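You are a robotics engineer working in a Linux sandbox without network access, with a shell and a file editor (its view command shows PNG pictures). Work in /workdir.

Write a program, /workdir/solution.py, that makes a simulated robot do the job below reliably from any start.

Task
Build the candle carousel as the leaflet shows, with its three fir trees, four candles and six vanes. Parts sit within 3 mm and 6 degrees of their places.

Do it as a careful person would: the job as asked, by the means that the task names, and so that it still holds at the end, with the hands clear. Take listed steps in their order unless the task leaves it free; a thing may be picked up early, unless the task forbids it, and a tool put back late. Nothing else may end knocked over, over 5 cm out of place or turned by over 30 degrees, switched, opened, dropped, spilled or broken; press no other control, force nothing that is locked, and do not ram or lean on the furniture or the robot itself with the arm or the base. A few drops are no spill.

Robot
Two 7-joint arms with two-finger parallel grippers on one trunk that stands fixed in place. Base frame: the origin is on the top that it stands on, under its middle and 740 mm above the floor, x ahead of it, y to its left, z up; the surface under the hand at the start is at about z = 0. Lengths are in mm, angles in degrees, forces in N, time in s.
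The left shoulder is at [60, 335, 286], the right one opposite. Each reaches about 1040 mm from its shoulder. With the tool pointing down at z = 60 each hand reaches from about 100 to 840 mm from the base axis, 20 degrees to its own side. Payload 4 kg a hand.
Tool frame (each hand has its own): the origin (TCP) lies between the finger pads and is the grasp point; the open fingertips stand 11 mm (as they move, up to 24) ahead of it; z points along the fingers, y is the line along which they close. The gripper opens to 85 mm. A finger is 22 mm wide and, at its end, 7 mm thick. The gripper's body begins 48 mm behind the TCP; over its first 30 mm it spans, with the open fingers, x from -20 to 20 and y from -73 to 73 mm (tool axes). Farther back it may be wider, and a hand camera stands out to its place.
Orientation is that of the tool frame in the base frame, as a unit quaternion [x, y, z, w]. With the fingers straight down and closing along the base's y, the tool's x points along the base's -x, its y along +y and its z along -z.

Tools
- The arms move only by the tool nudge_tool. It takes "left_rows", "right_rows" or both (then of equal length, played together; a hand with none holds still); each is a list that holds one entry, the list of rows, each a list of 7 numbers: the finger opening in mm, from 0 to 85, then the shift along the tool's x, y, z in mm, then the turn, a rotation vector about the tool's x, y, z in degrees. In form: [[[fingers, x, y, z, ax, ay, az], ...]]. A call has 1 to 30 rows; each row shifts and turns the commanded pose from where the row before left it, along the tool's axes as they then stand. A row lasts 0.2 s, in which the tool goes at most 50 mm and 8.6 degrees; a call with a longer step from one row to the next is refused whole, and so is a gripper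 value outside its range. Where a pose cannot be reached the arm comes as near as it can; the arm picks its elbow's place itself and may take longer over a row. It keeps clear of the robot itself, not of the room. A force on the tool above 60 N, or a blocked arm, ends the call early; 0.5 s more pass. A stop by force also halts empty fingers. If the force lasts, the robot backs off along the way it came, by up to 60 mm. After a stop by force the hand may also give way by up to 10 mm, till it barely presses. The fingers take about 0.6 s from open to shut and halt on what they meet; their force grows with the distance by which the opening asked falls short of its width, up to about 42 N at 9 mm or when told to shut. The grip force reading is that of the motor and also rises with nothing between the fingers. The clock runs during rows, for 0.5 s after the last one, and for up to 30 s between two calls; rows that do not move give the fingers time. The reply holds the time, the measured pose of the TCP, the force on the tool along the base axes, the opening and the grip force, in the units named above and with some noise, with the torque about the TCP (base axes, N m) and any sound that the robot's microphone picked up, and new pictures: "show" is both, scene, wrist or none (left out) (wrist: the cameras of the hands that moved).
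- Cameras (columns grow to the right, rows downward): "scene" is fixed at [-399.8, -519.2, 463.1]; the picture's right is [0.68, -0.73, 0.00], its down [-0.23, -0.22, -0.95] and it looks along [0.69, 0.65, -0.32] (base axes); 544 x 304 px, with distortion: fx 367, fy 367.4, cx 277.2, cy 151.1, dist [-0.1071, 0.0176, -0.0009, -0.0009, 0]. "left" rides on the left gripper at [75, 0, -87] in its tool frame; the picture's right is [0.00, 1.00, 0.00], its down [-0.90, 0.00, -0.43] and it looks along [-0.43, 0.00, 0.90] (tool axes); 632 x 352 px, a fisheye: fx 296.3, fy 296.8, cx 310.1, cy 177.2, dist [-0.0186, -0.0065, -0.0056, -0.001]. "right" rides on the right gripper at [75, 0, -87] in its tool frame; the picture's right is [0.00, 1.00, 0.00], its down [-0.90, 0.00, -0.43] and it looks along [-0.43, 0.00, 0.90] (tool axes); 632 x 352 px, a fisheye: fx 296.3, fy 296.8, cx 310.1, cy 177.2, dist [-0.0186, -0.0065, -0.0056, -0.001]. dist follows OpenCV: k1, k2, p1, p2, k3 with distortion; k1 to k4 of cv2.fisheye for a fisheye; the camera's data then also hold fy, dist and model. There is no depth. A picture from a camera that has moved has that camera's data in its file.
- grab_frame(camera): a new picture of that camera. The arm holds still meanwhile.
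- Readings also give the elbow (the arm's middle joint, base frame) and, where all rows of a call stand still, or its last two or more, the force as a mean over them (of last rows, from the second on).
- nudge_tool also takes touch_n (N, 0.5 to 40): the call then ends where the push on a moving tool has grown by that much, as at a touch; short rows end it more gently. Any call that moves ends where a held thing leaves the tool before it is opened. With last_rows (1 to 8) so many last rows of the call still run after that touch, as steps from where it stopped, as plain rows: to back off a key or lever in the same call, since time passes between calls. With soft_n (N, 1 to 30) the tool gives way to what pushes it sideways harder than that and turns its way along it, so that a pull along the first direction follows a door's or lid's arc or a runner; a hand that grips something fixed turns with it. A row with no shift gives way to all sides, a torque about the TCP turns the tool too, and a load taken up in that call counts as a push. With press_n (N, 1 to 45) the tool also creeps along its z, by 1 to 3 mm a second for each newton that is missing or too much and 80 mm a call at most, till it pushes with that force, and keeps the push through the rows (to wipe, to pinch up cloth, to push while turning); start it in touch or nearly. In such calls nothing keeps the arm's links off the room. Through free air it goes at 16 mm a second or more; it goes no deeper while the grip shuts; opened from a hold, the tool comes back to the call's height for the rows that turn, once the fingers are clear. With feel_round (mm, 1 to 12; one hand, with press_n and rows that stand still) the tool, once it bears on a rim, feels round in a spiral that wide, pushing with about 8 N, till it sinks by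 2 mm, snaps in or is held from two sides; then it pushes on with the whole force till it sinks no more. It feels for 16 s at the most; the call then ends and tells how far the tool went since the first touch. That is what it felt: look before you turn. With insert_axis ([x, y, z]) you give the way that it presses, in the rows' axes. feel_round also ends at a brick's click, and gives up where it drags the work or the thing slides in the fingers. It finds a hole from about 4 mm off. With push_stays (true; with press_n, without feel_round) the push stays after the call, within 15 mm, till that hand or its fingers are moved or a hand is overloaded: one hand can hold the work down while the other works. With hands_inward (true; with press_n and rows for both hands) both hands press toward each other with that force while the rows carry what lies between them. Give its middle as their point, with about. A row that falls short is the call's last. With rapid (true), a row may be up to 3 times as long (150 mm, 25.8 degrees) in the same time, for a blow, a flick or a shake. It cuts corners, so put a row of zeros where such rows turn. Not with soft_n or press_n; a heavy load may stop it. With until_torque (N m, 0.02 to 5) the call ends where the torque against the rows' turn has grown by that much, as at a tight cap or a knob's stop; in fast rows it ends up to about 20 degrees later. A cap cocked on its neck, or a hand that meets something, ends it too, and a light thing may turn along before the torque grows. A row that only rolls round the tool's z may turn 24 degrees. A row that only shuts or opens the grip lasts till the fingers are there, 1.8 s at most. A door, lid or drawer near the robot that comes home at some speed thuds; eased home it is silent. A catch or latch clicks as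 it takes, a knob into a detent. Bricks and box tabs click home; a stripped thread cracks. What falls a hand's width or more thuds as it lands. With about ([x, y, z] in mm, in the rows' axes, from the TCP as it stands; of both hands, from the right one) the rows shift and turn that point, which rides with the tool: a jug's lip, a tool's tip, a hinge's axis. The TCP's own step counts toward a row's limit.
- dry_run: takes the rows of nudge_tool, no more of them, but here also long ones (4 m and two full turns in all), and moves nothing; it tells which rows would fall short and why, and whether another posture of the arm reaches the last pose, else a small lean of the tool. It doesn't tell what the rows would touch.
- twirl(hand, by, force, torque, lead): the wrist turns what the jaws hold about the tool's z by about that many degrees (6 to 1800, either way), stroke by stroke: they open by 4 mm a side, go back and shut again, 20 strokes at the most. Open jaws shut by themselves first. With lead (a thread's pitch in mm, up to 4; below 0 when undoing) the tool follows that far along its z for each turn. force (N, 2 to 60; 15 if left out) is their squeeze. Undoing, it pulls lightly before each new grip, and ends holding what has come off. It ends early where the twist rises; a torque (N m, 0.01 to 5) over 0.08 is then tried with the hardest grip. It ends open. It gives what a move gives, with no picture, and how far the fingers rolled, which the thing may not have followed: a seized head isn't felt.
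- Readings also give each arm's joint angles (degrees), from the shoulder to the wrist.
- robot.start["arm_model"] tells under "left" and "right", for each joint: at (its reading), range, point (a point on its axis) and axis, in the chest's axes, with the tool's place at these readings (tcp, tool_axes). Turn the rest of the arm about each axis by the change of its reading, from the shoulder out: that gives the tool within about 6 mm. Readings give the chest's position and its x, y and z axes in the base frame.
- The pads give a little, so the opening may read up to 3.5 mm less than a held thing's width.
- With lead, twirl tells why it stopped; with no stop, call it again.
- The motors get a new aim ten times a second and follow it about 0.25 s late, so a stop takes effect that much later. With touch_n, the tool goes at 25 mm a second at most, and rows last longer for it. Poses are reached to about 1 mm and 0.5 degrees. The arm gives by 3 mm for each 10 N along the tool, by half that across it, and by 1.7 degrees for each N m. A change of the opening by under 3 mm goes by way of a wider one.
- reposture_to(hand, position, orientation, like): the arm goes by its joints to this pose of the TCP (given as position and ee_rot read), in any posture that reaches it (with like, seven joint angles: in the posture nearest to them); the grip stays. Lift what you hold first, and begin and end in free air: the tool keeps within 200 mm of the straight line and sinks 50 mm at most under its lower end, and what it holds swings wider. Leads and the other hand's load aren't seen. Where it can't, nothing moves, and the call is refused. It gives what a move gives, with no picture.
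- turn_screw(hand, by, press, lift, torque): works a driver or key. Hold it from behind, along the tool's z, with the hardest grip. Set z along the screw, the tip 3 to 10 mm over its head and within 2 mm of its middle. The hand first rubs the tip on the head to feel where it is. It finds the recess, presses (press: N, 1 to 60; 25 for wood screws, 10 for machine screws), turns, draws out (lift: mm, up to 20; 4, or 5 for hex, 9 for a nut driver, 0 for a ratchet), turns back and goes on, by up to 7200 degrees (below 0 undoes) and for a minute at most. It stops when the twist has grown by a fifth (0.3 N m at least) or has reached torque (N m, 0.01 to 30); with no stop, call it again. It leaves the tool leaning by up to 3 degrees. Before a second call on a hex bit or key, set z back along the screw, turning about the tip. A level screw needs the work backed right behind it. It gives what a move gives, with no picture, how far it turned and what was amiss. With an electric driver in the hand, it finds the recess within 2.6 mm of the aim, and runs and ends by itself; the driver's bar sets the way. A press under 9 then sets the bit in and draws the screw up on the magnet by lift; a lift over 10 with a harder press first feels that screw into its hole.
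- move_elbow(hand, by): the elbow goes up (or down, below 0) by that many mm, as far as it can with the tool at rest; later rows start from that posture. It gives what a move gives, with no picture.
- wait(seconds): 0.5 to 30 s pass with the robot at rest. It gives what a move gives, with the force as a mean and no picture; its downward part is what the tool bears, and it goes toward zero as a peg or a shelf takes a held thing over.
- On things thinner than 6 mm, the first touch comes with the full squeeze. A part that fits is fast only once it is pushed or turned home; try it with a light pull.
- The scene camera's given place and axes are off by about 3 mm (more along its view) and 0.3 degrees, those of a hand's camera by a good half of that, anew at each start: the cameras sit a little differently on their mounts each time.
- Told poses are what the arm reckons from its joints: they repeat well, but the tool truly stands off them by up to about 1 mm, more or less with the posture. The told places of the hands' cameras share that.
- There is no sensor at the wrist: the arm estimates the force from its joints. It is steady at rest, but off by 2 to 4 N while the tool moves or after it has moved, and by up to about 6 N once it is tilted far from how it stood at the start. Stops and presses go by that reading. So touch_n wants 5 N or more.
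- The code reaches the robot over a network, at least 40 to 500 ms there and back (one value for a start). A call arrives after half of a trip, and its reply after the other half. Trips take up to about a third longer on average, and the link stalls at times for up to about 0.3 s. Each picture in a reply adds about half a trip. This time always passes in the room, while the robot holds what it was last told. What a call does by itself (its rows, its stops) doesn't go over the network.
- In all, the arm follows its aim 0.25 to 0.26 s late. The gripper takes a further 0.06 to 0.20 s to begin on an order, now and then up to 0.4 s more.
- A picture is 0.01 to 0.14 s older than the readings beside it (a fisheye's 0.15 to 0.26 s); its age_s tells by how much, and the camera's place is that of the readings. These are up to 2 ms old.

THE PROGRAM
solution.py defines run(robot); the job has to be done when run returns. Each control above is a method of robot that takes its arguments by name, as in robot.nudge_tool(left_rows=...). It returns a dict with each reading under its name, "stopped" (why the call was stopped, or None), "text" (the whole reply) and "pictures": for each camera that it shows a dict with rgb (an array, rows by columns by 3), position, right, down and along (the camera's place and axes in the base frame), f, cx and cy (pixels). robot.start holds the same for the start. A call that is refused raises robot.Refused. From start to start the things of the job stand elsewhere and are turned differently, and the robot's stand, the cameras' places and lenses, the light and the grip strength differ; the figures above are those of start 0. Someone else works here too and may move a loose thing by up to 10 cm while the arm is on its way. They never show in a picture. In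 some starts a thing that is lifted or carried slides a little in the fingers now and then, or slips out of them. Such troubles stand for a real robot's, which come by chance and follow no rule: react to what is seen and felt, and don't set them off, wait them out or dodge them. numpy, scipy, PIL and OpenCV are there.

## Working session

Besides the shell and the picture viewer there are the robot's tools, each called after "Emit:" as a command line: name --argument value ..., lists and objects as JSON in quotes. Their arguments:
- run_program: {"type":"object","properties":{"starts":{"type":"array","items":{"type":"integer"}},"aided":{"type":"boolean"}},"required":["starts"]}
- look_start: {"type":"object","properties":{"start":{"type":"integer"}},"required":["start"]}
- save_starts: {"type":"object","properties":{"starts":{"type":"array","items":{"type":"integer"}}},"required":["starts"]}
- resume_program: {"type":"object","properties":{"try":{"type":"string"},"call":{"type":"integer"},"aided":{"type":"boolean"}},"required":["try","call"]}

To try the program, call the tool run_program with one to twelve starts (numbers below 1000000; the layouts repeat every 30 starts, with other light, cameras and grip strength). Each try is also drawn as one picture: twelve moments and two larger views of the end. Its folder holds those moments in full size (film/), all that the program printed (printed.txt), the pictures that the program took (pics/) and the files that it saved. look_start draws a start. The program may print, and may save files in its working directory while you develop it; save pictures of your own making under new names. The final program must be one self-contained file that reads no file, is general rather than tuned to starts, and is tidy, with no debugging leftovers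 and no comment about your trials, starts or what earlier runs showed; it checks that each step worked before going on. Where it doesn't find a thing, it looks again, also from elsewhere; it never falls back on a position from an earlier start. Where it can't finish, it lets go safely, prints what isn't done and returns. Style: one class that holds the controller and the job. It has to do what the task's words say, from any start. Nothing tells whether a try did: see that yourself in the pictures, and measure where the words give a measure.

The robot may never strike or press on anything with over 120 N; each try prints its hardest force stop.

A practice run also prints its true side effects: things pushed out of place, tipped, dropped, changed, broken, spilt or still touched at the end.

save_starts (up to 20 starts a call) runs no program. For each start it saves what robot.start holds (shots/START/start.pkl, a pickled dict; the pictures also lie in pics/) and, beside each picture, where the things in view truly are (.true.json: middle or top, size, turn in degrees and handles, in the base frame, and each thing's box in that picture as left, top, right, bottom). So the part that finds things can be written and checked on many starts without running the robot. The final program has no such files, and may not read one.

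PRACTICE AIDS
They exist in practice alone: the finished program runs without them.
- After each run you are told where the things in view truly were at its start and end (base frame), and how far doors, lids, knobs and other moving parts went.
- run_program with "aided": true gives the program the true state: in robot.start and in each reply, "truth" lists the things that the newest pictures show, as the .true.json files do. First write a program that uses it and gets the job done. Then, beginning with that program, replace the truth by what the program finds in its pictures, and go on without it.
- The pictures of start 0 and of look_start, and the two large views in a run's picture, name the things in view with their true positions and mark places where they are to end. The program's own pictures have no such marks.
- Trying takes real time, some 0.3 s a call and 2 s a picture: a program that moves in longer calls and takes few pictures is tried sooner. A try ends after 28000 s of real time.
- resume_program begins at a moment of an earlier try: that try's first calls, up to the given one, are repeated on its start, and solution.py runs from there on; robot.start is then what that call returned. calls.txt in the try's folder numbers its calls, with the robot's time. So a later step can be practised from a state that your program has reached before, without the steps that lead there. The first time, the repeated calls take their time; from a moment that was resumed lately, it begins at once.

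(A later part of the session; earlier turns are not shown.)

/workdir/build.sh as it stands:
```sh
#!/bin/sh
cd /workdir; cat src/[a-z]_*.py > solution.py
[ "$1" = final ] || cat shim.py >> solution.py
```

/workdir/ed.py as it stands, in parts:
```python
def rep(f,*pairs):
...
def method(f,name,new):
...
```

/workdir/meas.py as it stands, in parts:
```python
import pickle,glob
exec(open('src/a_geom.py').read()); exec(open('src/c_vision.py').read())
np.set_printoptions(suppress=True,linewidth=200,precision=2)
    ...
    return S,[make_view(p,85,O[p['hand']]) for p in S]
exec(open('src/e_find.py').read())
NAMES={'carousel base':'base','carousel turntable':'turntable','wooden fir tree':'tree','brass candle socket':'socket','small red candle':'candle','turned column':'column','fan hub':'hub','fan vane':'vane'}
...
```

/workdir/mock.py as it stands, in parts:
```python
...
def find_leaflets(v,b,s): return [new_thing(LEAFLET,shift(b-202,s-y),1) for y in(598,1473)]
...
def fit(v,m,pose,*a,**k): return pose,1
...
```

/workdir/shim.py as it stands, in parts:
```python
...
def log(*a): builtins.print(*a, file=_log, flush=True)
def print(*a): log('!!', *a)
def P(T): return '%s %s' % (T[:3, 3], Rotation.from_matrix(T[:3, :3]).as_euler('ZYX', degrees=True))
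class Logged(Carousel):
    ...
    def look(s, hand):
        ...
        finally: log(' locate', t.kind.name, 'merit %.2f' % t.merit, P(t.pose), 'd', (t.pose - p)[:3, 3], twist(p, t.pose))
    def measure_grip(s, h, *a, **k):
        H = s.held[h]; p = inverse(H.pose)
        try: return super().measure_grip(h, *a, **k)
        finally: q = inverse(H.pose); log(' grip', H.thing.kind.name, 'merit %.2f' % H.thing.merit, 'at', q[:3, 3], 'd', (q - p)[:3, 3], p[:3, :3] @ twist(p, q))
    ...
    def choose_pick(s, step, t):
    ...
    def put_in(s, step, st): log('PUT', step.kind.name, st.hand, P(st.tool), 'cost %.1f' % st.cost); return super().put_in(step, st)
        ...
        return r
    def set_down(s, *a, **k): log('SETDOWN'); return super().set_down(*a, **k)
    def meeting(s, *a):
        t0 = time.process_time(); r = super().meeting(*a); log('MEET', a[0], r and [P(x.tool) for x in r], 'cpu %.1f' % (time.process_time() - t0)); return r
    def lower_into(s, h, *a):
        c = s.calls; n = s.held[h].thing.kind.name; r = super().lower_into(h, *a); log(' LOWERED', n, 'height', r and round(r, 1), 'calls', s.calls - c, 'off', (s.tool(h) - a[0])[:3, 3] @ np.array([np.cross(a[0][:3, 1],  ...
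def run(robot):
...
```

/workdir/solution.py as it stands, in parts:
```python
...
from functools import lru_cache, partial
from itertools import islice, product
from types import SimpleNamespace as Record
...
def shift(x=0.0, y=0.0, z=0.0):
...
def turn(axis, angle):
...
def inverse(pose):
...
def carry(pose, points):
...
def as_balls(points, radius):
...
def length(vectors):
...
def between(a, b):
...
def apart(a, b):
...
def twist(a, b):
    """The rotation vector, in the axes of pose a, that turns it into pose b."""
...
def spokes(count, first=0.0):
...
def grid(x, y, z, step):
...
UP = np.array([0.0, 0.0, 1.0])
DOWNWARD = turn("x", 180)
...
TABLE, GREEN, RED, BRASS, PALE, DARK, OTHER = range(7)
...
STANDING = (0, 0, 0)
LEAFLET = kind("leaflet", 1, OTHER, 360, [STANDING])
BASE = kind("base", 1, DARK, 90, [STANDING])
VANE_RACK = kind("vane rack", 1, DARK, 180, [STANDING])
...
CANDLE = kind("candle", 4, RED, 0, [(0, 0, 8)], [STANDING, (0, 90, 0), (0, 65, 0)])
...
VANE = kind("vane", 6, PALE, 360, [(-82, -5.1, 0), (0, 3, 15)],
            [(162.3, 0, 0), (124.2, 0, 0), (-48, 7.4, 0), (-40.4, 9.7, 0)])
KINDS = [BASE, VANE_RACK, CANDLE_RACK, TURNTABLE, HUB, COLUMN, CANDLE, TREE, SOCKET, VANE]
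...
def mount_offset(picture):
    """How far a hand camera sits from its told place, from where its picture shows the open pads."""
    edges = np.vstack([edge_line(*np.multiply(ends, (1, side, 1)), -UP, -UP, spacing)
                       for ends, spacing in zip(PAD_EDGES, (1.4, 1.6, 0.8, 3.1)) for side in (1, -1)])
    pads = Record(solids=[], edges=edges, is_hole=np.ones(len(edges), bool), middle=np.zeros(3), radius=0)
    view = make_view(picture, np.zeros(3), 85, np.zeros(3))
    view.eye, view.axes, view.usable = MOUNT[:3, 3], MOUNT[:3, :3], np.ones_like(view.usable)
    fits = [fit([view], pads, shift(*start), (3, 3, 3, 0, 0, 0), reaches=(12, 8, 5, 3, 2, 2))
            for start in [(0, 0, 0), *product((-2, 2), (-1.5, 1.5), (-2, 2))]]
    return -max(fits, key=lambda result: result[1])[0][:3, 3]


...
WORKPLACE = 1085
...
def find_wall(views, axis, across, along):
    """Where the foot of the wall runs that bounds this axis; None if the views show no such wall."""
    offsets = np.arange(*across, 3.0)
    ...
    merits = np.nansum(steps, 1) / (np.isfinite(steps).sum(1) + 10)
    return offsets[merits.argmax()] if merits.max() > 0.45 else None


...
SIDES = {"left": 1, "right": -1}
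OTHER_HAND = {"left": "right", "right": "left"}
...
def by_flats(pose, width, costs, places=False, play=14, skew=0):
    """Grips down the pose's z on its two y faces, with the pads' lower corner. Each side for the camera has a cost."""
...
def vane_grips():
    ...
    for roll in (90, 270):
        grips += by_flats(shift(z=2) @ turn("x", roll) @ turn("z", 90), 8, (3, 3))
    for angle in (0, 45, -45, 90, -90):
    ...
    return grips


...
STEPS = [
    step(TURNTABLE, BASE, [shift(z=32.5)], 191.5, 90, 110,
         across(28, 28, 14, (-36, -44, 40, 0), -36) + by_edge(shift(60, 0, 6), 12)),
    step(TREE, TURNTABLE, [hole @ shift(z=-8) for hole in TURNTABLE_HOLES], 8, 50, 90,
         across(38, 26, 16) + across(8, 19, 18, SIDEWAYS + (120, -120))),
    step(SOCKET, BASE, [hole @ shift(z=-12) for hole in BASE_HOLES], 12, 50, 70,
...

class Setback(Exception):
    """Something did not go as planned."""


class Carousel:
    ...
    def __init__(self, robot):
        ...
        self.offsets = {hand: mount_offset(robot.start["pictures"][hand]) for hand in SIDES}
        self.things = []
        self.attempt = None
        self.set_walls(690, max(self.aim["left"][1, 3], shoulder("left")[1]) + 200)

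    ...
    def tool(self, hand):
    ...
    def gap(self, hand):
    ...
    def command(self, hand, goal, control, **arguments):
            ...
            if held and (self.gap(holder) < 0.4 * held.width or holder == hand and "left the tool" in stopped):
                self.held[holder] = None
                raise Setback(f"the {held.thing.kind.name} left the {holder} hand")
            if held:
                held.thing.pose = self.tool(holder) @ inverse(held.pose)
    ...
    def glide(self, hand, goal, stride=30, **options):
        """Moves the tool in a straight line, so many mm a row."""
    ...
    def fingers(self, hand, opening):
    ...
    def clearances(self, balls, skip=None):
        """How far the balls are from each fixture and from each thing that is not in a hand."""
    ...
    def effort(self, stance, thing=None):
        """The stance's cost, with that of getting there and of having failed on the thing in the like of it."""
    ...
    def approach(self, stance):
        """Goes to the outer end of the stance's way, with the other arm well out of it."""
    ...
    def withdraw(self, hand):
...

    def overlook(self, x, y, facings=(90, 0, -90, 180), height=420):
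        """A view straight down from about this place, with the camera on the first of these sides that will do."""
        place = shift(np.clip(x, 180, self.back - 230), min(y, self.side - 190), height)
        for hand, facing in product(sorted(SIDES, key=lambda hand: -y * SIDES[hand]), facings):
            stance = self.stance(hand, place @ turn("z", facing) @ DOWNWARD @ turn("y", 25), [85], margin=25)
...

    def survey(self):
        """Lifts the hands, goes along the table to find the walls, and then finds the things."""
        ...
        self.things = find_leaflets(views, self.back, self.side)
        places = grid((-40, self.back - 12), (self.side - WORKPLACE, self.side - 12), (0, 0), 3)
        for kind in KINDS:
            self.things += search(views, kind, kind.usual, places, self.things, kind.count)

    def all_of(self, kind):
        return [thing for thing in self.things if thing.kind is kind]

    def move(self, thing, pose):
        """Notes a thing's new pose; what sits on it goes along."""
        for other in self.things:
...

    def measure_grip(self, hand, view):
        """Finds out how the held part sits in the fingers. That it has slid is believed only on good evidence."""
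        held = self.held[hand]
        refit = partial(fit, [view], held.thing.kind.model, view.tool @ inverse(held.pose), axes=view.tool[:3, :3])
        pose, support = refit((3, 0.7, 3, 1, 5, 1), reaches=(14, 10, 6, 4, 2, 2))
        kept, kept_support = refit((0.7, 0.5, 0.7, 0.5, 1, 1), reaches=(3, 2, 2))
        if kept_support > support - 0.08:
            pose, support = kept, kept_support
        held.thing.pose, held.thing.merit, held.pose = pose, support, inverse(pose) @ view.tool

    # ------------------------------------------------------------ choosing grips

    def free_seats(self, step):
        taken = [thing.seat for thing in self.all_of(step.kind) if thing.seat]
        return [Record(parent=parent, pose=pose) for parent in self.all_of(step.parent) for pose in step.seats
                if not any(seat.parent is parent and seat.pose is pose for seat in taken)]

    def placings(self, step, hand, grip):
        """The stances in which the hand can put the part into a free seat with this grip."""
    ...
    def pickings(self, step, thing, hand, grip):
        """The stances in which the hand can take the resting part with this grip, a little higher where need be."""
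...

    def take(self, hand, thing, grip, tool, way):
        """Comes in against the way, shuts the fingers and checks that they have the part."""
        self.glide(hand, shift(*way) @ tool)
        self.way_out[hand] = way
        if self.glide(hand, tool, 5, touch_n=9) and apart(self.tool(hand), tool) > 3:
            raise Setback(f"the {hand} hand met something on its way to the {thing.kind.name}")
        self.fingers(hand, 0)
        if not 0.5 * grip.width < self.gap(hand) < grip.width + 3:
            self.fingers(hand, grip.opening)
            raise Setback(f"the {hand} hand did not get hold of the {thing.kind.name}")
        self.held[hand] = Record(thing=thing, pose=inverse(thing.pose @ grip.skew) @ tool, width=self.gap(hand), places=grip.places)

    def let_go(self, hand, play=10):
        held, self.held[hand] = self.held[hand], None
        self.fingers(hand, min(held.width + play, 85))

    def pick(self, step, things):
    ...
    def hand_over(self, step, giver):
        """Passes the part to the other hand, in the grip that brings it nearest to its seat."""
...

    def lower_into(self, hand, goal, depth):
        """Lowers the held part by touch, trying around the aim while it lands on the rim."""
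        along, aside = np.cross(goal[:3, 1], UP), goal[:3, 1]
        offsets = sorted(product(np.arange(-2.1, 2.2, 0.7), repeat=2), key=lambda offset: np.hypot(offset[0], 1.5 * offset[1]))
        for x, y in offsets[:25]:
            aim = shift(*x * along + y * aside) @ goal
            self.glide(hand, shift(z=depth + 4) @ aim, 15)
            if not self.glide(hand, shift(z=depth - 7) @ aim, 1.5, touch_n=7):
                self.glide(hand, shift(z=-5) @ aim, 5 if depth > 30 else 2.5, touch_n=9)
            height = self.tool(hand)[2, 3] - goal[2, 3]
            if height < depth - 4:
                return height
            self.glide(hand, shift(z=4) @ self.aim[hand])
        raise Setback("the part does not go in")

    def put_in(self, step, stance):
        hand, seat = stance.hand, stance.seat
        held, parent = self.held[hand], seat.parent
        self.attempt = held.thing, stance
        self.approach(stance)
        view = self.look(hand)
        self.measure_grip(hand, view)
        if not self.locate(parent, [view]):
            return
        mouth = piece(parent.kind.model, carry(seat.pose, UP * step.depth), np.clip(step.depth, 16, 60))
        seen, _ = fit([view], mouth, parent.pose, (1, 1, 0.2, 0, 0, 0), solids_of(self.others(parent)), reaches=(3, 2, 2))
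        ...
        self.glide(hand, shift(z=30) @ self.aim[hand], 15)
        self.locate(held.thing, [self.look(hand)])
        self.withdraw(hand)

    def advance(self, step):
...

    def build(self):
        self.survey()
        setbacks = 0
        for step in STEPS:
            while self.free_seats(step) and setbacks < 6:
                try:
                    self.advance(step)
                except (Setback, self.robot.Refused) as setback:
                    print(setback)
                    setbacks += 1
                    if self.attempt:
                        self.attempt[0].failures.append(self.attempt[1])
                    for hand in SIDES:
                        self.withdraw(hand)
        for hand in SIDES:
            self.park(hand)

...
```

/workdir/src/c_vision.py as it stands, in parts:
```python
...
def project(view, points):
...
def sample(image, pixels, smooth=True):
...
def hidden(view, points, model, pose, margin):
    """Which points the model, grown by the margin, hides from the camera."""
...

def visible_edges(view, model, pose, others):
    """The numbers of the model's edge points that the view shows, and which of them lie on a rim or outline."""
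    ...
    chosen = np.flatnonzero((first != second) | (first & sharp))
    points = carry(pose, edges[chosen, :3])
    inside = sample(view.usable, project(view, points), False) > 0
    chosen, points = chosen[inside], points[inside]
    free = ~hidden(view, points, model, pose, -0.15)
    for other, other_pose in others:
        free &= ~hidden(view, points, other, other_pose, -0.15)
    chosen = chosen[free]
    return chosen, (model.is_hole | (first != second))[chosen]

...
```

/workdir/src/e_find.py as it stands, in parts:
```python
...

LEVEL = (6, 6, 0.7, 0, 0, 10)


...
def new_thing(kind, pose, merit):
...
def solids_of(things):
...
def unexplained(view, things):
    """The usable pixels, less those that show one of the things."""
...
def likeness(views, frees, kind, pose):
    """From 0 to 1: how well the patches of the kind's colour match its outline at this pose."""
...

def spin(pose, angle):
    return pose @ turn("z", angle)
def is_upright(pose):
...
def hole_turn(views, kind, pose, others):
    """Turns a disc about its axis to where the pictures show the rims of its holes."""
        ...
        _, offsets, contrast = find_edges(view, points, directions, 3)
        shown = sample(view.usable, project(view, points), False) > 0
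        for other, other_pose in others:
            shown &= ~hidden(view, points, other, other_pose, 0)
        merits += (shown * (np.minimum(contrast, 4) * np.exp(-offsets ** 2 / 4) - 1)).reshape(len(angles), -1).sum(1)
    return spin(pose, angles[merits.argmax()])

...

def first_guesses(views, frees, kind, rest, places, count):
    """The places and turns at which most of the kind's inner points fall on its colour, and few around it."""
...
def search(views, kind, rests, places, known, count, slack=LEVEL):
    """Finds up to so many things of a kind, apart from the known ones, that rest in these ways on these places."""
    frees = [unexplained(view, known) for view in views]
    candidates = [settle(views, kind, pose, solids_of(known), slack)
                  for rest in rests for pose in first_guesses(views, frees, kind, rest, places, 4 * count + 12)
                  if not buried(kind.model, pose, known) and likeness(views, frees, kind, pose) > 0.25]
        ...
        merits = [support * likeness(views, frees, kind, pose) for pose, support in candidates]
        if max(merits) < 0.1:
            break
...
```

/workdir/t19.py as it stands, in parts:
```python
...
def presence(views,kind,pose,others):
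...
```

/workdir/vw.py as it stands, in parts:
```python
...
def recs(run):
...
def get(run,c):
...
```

View /workdir/v/a.png

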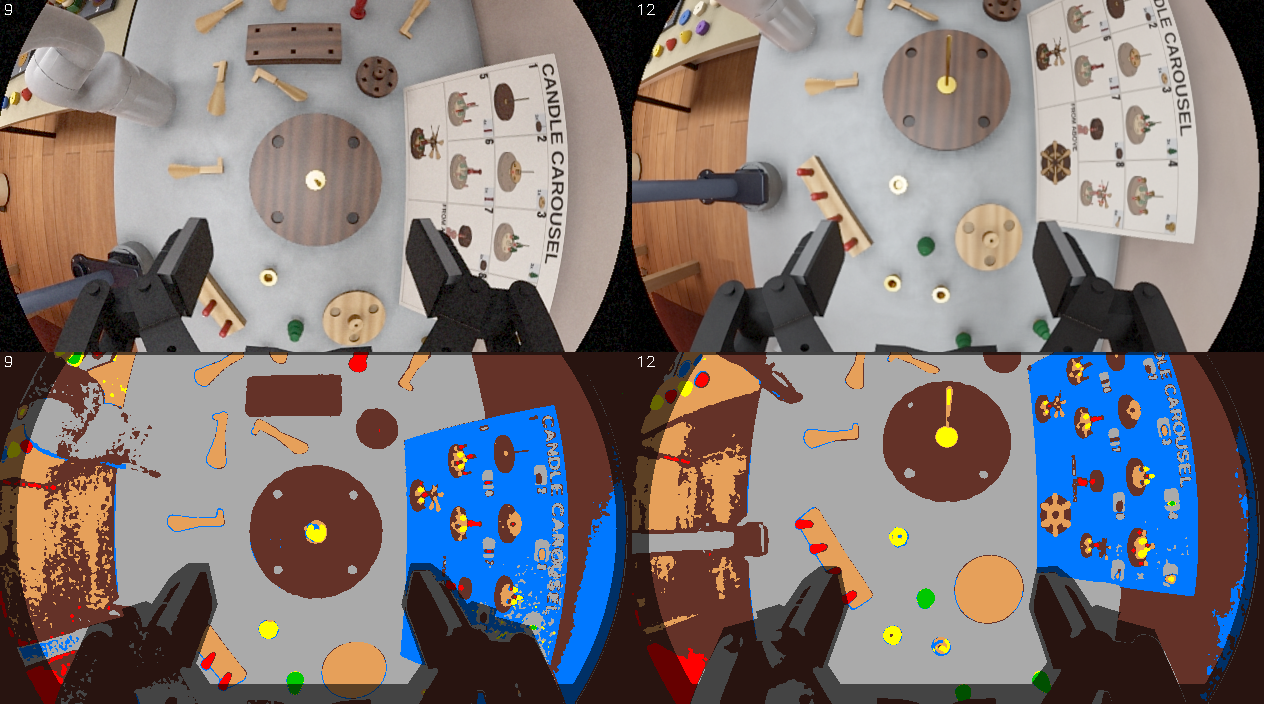

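```bash
cd /workdir && python3 - <<'E'
from ed import *
rep('b','BASE = kind("base", 1, DARK, 90, [STANDING])','BASE = kind("base", 1, DARK, 90, [(0, 0, 3)])')
rep('h','by_flats(shift(z=2) @ turn("x", roll) @ turn("z", 90), 8, (3, 3))','by_flats(turn("x", roll) @ turn("z", 90), 8, (3, 3))')
rep('f','return offsets[merits.argmax()] if','return offsets[merits.argmax()] - 4 if')
rep('c','''def visible_edges(''','''def in_sight(view, points, others):
    """Which points lie in the usable part of the view, with none of the other models in front."""
    shown = sample(view.usable, project(view, points), False) > 0
    for model, pose in others:
        shown[shown] = ~hidden(view, points[shown], model, pose, -0.15)
    return shown


def visible_edges(''','''    points = carry(pose, edges[chosen, :3])
    inside = sample(view.usable, project(view, points), False) > 0
    chosen, points = chosen[inside], points[inside]
    free = ~hidden(view, points, model, pose, -0.15)
    for other, other_pose in others:
        free &= ~hidden(view, points, other, other_pose, -0.15)
    chosen = chosen[free]
''','''    chosen = chosen[in_sight(view, carry(pose, edges[chosen, :3]), [(model, pose), *others])]
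''')
rep('e','''LEVEL = (6, 6, 0.7, 0, 0, 10)
''','''LEVEL, LEANING, SEATED = (6, 6, 0.7, 0, 0, 10), (6, 6, 6, 10, 10, 10), (2, 2, 1, 0, 0, 3)
''','''        shown = sample(view.usable, project(view, points), False) > 0
        for other, other_pose in others:
            shown &= ~hidden(view, points, other, other_pose, 0)
        merits += (shown * (np.minimum(contrast, 4) * np.exp(-offsets ** 2 / 4) - 1)).reshape(len(angles), -1).sum(1)
''','''        evidence = np.minimum(contrast, 4) * np.exp(-offsets ** 2 / 4) - 1
        merits += (evidence * in_sight(view, points, others)).reshape(len(angles), -1).sum(1)
''','''def spin(pose''','''def presence(views, kind, pose, others):
    """From 0 to 1: how many of the kind's points that are in sight at this pose show its colour."""
    points = carry(pose, kind.model.inner)
    shown = np.concatenate([sample(view.colours, project(view, points), False)[in_sight(view, points, others)]
                            for view in views])
    return (np.count_nonzero(shown == kind.colour) + 0.5) / (len(shown) + 1)


def spin(pose''','''    candidates = [settle(views, kind, pose, solids_of(known), slack)
''','''    candidates = [settle(views, kind, pose, solids_of(known), slack, 12 if kind.model.radius > 90 else 6)
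''','max(merits) < 0.1:','max(merits) < 0.2:')
method('e','settle','''
def settle(views, kind, pose, others, slack, reach):
    """Fits a thing that rests somewhere near this pose; returns the pose and the support of its edges."""
    reaches, starts = (reach, reach, 4, 2, 2), [pose]
    if is_upright(pose) and kind.symmetry < 180:
        pose, support = fit(views, kind.model, pose, (*slack[:5], 0), others, reaches=reaches)
        if not (kind.symmetry and slack[5]):
            return pose, support
        reaches, starts = (3, 2), [hole_turn(views, kind, pose, others)]
    elif kind is CANDLE:
        starts.append(pose @ shift(*2 * kind.model.middle) @ turn("x", 180))
    return best_fit(fit(views, kind.model, start, slack, others, reaches=reaches) for start in starts)
''')
open('src/c_vision.py','a').write('''
def best_fit(fits):
    return max(fits, key=lambda result: result[1])


''')
rep('d','-max(fits, key=lambda result: result[1])[0][:3, 3]','-best_fit(fits)[0][:3, 3]')
open('src/e_find.py','a').write('''def on_top(places, things):
    """Those of the places on the table that a wide thing covers, raised to its top."""
    tops = [places[:0]]
    for thing in things:
        body = thing.kind.model.solids[0]
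        raised = places + UP * carry(thing.pose, body.corners)[:, 2].max()
        covered = (carry(inverse(thing.pose), raised - UP) @ body.normals.T < body.offsets).all(1)
        if np.ptp(body.corners[:, 1]) > 40:
            tops.append(raised[covered])
    return np.vstack(tops)


def search_fallen(views, kind, places, known):
    """Finds one thing of a kind however it rests: on the table, on another thing or leaning on it. Else None."""
    places = np.vstack([places, on_top(places, known)])
    found = [(thing.merit + favour, thing) for slack, favour in ((LEVEL, 0.08), (LEANING, 0))
             for thing in search(views, kind, kind.usual + kind.fallen, places, known, 1, slack)]
    return max(found, key=lambda pair: pair[0])[1] if found else None


''')
rep('i','''        self.things = []
        self.attempt = None
''','''        self.things, self.lost = [], []
        self.attempt = None
        self.moves_with_part = self.setbacks = 0
        self.inspected = False
''','''                self.held[holder] = None
                raise''','''                self.held[holder] = None
                self.lose(held.thing)
                raise''','''        places = grid((-40, self.back - 12), (self.side - WORKPLACE, self.side - 12), (0, 0), 3)
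        for kind in KINDS:
            self.things += search(views, kind, kind.usual, places, self.things, kind.count)
''','''        for kind in KINDS:
            self.things += search(views, kind, kind.usual, self.table_places(), self.things, kind.count)
            for _ in range(kind.count - len(self.all_of(kind))):
                self.miss(kind)

    def table_places(self):
        return grid((-40, self.back - 12), (self.side - WORKPLACE, self.side - 12), (0, 0), 3)
''','''    def survey(self):''','''    def look_around(self, pose):
        """Views of a place from four sides."""
        views = [view for x, y, _ in pose[:3, 3] + 110 * spokes(4) for view in
                 self.overlook(x, y - 40, height=310) or self.overlook(x, y - 40)]
        return views or self.look_along()

    def look_along(self):
        """Views of the whole table, from other places than those of the survey."""
        rows = np.arange(self.side - WORKPLACE, self.side - 60, 130)
        return [view for x, y in zip(cycle((270, 450)), rows) for view in self.overlook(x, y, height=380)]

    def survey(self):''','facings=(90, 0, -90, 180), height=420','height=420','-y * SIDES[hand]), facings)','-y * SIDES[hand]), (90, 0, -90, 180))',
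'"""A view straight down from about this place, with the camera on the first of these sides that will do."""','"""A list with one view straight down from about this place; empty if no hand can get there."""')
rep('a','import islice','import cycle, islice')
method('i','locate','''
    def lose(self, thing):
        """Notes that a thing has to be looked for, and so has what sat on it."""
        self.things = self.others(thing)
        self.lost.append(thing)
        for other in self.carried_by(thing):
            self.lose(other)

    def miss(self, kind):
        self.lose(new_thing(kind, shift(*self.table_places().mean(0)), 0))

    def locate(self, thing, views, turns=True):
        """Finds a thing again, at or near its noted place. Tells whether it has all but kept that place."""
        kind, others, noted = thing.kind, self.others(thing), thing.pose
        if thing.seat or self.carried_by(thing):
            pose, thing.merit = settle_seated(views, kind, noted, solids_of(others), turns)
        else:
            pose, support = settle(views, kind, noted, solids_of(others), LEVEL, 12)
            thing.merit = support * likeness(views, [unexplained(view, others) for view in views], kind, pose)
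            if thing.merit < 0.35:
                places = self.table_places()
                places = places[length((places - carry(noted, kind.model.middle))[:, :2]) < 140]
                for found in search(views, kind, [noted], places, others, 1):
                    if found.merit > thing.merit + 0.05:
                        pose, thing.merit = found.pose, found.merit
        if thing.merit < LEAST_MERIT:
            self.lose(thing)
            raise Setback(f"the {kind.name} is not where it should be")
        self.move(thing, pose)
        return apart(pose, noted) < 10 and length(twist(pose, noted)) < 8

    def check(self, thing, views):
        """Makes sure that a part sits all the way down in its seat."""
        self.locate(thing, views, turns=not self.carried_by(thing))
        if thing.pose[2, 3] > (thing.seat.parent.pose @ thing.seat.pose)[2, 3] + 3:
            thing.seat = None
            raise Setback(f"the {thing.kind.name} is not all the way down")

    def in_a_seat(self, kind, views):
        """A part of this kind that the views show in a seat that was taken to be free; or None."""
        for seat in [seat for step in STEPS if step.kind is kind for seat in self.free_seats(step)]:
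            pose = seat.parent.pose @ seat.pose
            thing = new_thing(kind, *settle_seated(views, kind, pose, solids_of(self.things)))
            if thing.merit > 2 * LEAST_MERIT and apart(thing.pose, pose) < 4:
                thing.seat = seat
                return thing
        return None

    def seek(self):
        """Looks for a lost thing around the place where it was last, and then all over the table."""
        lost = self.lost[0]
        views = self.look_around(lost.pose)
        for thing in self.things:
            if thing.kind is not LEAFLET and not thing.seat and length((thing.pose - lost.pose)[:2, 3]) < 150:
                with suppress(Setback):
                    self.locate(thing, views, turns=False)
        found = (self.in_a_seat(lost.kind, views) or search_fallen(views, lost.kind, self.table_places(), self.things)
                 or search_fallen(self.look_along(), lost.kind, self.table_places(), self.things))
        del self.lost[0]
        if found is None:
            raise Setback(f"the {lost.kind.name} is not to be seen")
        found.failures = lost.failures
        self.things.append(found)

    def inspect(self):
        """Checks every part of the finished carousel."""
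        views = self.look_around(self.all_of(BASE)[0].pose)
        for step in STEPS:
            for thing in self.all_of(step.kind):
                self.check(thing, views)
        self.inspected = True
''')
method('i','move','''
    def carried_by(self, thing):
        return [other for other in self.things if other.seat and other.seat.parent is thing]

    def move(self, thing, pose):
        """Notes a thing's new pose; what sits on it goes along."""
        for other in self.carried_by(thing):
            self.move(other, pose @ inverse(thing.pose) @ other.pose)
        thing.pose = pose
''')
rep('e','''LEVEL, LEANING, SEATED = (6, 6, 0.7, 0, 0, 10), (6, 6, 6, 10, 10, 10), (2, 2, 1, 0, 0, 3)
''','''LEVEL, LEANING = (6, 6, 0.7, 0, 0, 10), (6, 6, 6, 10, 10, 10)
LEAST_MERIT = 0.2
''','max(merits) < 0.2:','max(merits) < LEAST_MERIT:','''def first_guesses(''','''def settle_seated(views, kind, pose, others, turns=True):
    """Fits a part of the carousel, with or without its turn about its axis; returns the pose and its merit."""
    pose, support = settle(views, kind, pose, others, (2, 2, 1, 0, 0, 3 * turns), 8)
    return pose, ((support + presence(views, kind, pose, others)) / 2) ** 2


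def first_guesses(''')
method('i','measure_grip','''
    def measure_grip(self, hand, view):
        """Finds out how the held part sits in the fingers. That it has slid is believed only on good evidence."""
        held = self.held[hand]

        def refit(slide, slack=(3, 0.7, 3, 1, 5, 1), reaches=(14, 10, 6, 4, 2, 2)):
            start = view.tool @ shift(z=15) @ slide @ shift(z=-15) @ inverse(held.pose)
            return fit([view], held.thing.kind.model, start, slack, axes=view.tool[:3, :3], reaches=reaches)

        pose, support = refit(np.eye(4), (0.7, 0.5, 0.7, 0.5, 1, 1), (3, 2, 2))
        slides = product((0, 7), range(-36, 37, 12)) if support < 0.55 else [(0, 0)]
        slid = best_fit(refit(shift(z=out) @ turn("y", angle)) for out, angle in slides)
        if slid[1] > support + 0.1:
            pose, support = slid
        held.thing.pose, held.thing.merit, held.pose = pose, support, inverse(pose) @ view.tool
''')
method('i','pick','''
    def pick(self, step):
        """Goes to one of the step's loose parts, and picks it up if it still lies as noted."""
        loose = [thing for thing in self.all_of(step.kind) if not thing.seat]
        if not (loose and self.all_of(step.parent)):
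            self.miss(step.parent if loose else step.kind)
            return
        parent = self.all_of(step.parent)[0]
        for thing in sorted(loose, key=lambda thing: (len(thing.failures), apart(thing.pose, parent.pose))):
            choice = self.choose_pick(step, thing)
            if choice:
                break
        else:
            self.lose(thing)
            raise Setback(f"no hand can get at the {step.kind.name}")
        grip, stance = choice
        hand = stance.hand
        self.attempt, self.moves_with_part = (thing, stance), 0
        self.approach(stance)
        self.fingers(hand, grip.opening)
        if self.locate(thing, [self.look(hand)]):
            for exact in self.pickings(step, thing, hand, grip):
                if length(twist(exact.tool, stance.tool)) < 12:
                    self.take(hand, thing, grip, exact.tool, exact.way)
                    self.withdraw(hand)
                    return
''')
method('i','take','''
    def take(self, hand, thing, grip, tool, way):
        """Comes in against the way, shuts the fingers and checks that they have the part."""
        self.glide(hand, shift(*way) @ tool)
        self.way_out[hand] = way
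        if not self.glide(hand, tool, 5, touch_n=9) or apart(self.tool(hand), tool) < 3:
            self.fingers(hand, 0)
            if 0.5 * grip.width < self.gap(hand) < grip.width + 3:
                self.held[hand] = Record(thing=thing, pose=inverse(thing.pose @ grip.skew) @ tool,
                                         width=self.gap(hand), places=grip.places)
                return
            self.fingers(hand, grip.opening)
        if not self.held[OTHER_HAND[hand]]:
            self.lose(thing)
        raise Setback(f"the {hand} hand did not get hold of the {thing.kind.name}")
''')
method('i','set_down','''
    def free_spots(self, radius, near):
        spots = [spot for spot in grid((150, 510), (-330, 510), (0, 0), 30)
                 if self.clearances(as_balls([spot], radius))[1:].min() > 25]
        return sorted(spots, key=lambda spot: length(spot - near))

    def put_on_table(self, stance):
        hand, held = stance.hand, self.held[stance.hand]
        pose = stance.tool @ inverse(held.pose)
        self.approach(stance)
        self.way_out[hand] = stance.way
        self.glide(hand, shift(z=15) @ stance.tool)
        self.glide(hand, shift(z=-6) @ stance.tool, 2, touch_n=6)
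        self.let_go(hand, 16)
        held.thing.pose = pose
        self.withdraw(hand)

    def set_down(self, step, hand):
        """Stands the held part on a free spot from which a hand can put it in; tells whether there is one."""
        held = self.held[hand]
        takers = [(other, grip) for grip in step.grips[:3] for other in SIDES if self.placings(step, other, grip)]
        for spot in self.free_spots(step.kind.model.radius, self.all_of(BASE)[0].pose[:3, 3] * (1, 0.5, 0)):
            standing = new_thing(step.kind, shift(*spot), 1)
            stances = [self.stance(hand, spin(standing.pose, angle) @ held.pose, (held.width, held.width + 16),
                                   UP * step.lift) for angle in step.spins]
            if any(stances) and any(self.pickings(step, standing, other, grip) for other, grip in takers):
                self.put_on_table(min(filter(None, stances), key=self.effort))
                return True
        return False

    def lay_down(self, hand):
        """Lowers the held part onto a free spot as it hangs in the fingers, and lets go of it."""
        held = self.held[hand]
        model = held.thing.kind.model
        height = max(carry(inverse(held.pose), model.cloud)[:, 2].max(), 28)
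        spots = [spot for more in (50, 0) for spot in self.free_spots(model.radius + more, self.aim[hand][:3, 3])]
        for spot in spots:
            stances = [self.stance(hand, shift(*spot + UP * height) @ turn("z", angle) @ DOWNWARD,
                                   (held.width, held.width + 16), UP * 60) for angle in range(0, 360, 45)]
            if any(stances):
                self.put_on_table(min(filter(None, stances), key=self.effort))
                self.lose(held.thing)
                return
        raise Setback(f"there is no free spot for the {held.thing.kind.name}")
''')
method('i','lower_into','''
    def lower_into(self, hand, goal, depth):
        """Lowers the held part by touch, trying around the aim while it lands on the rim."""
        def height():
            return self.tool(hand)[2, 3] - goal[2, 3]

        along, aside = np.cross(goal[:3, 1], UP), goal[:3, 1]
        offsets = sorted(product(np.arange(-3, 4) * 0.7, repeat=2), key=lambda pair: np.hypot(pair[0], 1.3 * pair[1]))
        above = depth + 9
        for x, y in offsets[:25]:
            aim = shift(*x * along + y * aside) @ goal
            self.glide(hand, shift(z=above) @ aim, 15)
            touched = self.glide(hand, shift(z=depth - 7) @ aim, 1.5, touch_n=7)
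            if height() < depth - 4:
                break
            above = height() + 4
            self.glide(hand, shift(z=4) @ self.aim[hand])
        else:
            raise Setback(f"the {self.held[hand].thing.kind.name} does not go in")
        for force in (9, 12, 16):
            if not touched or height() > 2.5:
                self.glide(hand, shift(z=-5 - height()) @ self.aim[hand], 5 if depth > 30 else 2.5, touch_n=force)
                touched = True
''')
rep('i','''        if not self.locate(parent, [view]):
            return
''','''        slid = length(twist(stance.tool @ inverse(held.pose), stance.tool @ inverse(planned))) > 8
        if not self.locate(parent, [view], turns=len(step.seats) > 1) or slid:
            return
'''.replace('length(twist(stance.tool @ inverse(held.pose), stance.tool @ inverse(planned))) > 8','between(held.pose[2, :3], planned[2, :3]) > 8'),'''        held, parent = self.held[hand], seat.parent
''','''        held, planned, parent = self.held[hand], self.held[hand].pose, seat.parent
''','self.locate(held.thing, [self.look(hand)])\n        self.withdraw(hand)\n','self.check(held.thing, [self.look(hand)])\n        self.withdraw(hand)\n        self.setbacks = 0\n')
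method('i','advance','''
    def bring(self, hand):
        """Takes the part in this hand one move nearer to its seat, or lays it down to begin anew."""
        held = self.held[hand]
        step = next(step for step in STEPS if step.kind is held.thing.kind)
        self.moves_with_part += 1
        self.measure_grip(hand, self.look(hand))
        stances = self.placings(step, hand, held)
        if self.moves_with_part > 7 or held.thing.merit < 0.3 or not self.free_seats(step):
            self.lay_down(hand)
        elif stances:
            self.put_in(step, min(stances, key=lambda stance: self.effort(stance, held.thing)))
        elif not (held.places and step.kind is not VANE and self.set_down(step, hand)):
            self.hand_over(step, hand)

    def still_out(self, step):
        return step.kind.count - sum(bool(thing.seat) for thing in self.all_of(step.kind))

    def advance(self):
        """Does whatever comes next."""
        for hand in SIDES:
            self.withdraw(hand)
        holders = [hand for hand in SIDES if self.held[hand]]
        steps = [step for step in STEPS if self.still_out(step)]
        if not self.things:
            self.survey()
        elif self.lost:
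            self.seek()
        elif holders:
            self.bring(holders[0])
        elif steps:
            self.pick(steps[0])
        else:
            self.inspect()

    def try_to(self, action, *arguments):
        self.attempt = None
        try:
            action(*arguments)
        except (Setback, self.robot.Refused) as setback:
            print(f"Setback: {setback}")
            self.setbacks += 1
            if self.attempt:
                thing, stance = self.attempt
                thing.failures.append(stance)
''')
method('i','build','''
    def build(self):
        for _ in range(MOST_ACTIONS):
            if self.inspected or self.setbacks > MOST_SETBACKS_IN_A_ROW:
                break
            self.try_to(self.advance)
        for hand in SIDES:
            self.try_to(self.withdraw, hand)
        for hand in SIDES:
            if self.held[hand]:
                self.try_to(self.lay_down, hand)
        for hand in (*SIDES, *SIDES):
            self.try_to(self.park, hand)
        left_out = [f"{self.still_out(step)} x {step.kind.name}" for step in STEPS if self.still_out(step)]
        print("Not done: " + ", ".join(left_out) + " not in place." if left_out else "The carousel is built.")
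''')
rep('i','''

class Setback''','''
MOST_ACTIONS, MOST_SETBACKS_IN_A_ROW = 220, 14


class Setback''')
rep('shim.py','''        c = s.calls; n = s.held[h].thing.kind.name; r = super().lower_into(h, *a); log(''','''        c = s.calls; n = s.held[h].thing.kind.name; super().lower_into(h, *a); r = s.tool(h)[2, 3] - a[0][2, 3]; log(''',
'''    def set_down(s''','''    def lay_down(s, *a): log('LAYDOWN'); return super().lay_down(*a)
    def seek(s):
        t = s.lost[0]; log('SEEK', t.kind.name, P(t.pose)); t0 = time.process_time(); super().seek(); t = s.things[-1]; log('SEEK got %.2f' % t.merit, P(t.pose), 'seated' * bool(t.seat), 'cpu %.0f' % (time.process_time() - t0))
    def inspect(s):
        log('INSPECT'); super().inspect(); T = [t for t in s.things if t.seat]; D = [t.pose[2, 3] - (t.seat.parent.pose @ t.seat.pose)[2, 3] for t in T]
        log('!! inspected: least %.2f %s, highest %.1f %s' % (*min((t.merit, t.kind.name) for t in T), max(D), T[np.argmax(D)].kind.name), 'vanes', np.array([t.pose[2, 3] for t in s.all_of(VANE)]))
    def set_down(s''')
rep('mock.py','    def measure_grip','    def check(s,*a): pass\n    def measure_grip')
E
./build.sh; python3 -m pyflakes solution.py 2>&1 | head; (python3 mock.py 21 2>&1 | tail -5; grep -E -A12 '^!!|^END' /tmp/mock21/log.txt | tail -12) & 
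cat > t22.py <<'E'
# replay of the survey on logged views
from vw import *
import time
for run in sys.argv[1:]:
    R=recs(run);V=[get(run,c) for c in sorted(R) if not R[c]['things']];back,side=R[max(R)]['walls'];t0=time.time()
    things=find_leaflets(V,back,side);places=grid((-40,back-12),(side-WORKPLACE,side-12),(0,0),3)
    for k in KINDS: things+=search(V,k,k.usual,places,things,k.count)
    print(run,len(things),round(time.time()-t0),' '.join('%s %.2f'%(t.kind.name[:4],t.merit) for t in things))
E
python3 t22.py 009:0 009:9; wait
```

```text
python3.13: No module named pyflakes
009:0 24 17 leaf 0.66 base 0.88 vane 0.87 cand 0.70 turn 0.84 hub 0.83 colu 0.81 cand 0.63 cand 0.63 cand 0.54 cand 0.69 tree 0.62 tree 0.62 tree 0.51 sock 0.76 sock 0.76 sock 0.60 sock 0.55 vane 0.86 vane 0.86 vane 0.84 vane 0.83 vane 0.73 vane 0.73
009:9 24 16 leaf 0.52 base 0.84 vane 0.67 cand 0.58 turn 0.79 hub 0.73 colu 0.77 cand 0.76 cand 0.74 cand 0.62 cand 0.70 tree 0.63 tree 0.60 tree 0.59 sock 0.76 sock 0.69 sock 0.59 sock 0.58 vane 0.83 vane 0.82 vane 0.82 vane 0.80 vane 0.74 vane 0.62
!! inspected: least 1.00 candle, highest 0.0 turntable vanes [182.4 182.3 182.4 182.5 182.3 182.4]
  c386 976s r rep  [ 484.4 -330.   732.3] err [0. 0. 0.] F [0. 0. 0.] gap 85.0  dq 0
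!! The carousel is built.
END 976 s sim, 92 s real, 386 calls
```

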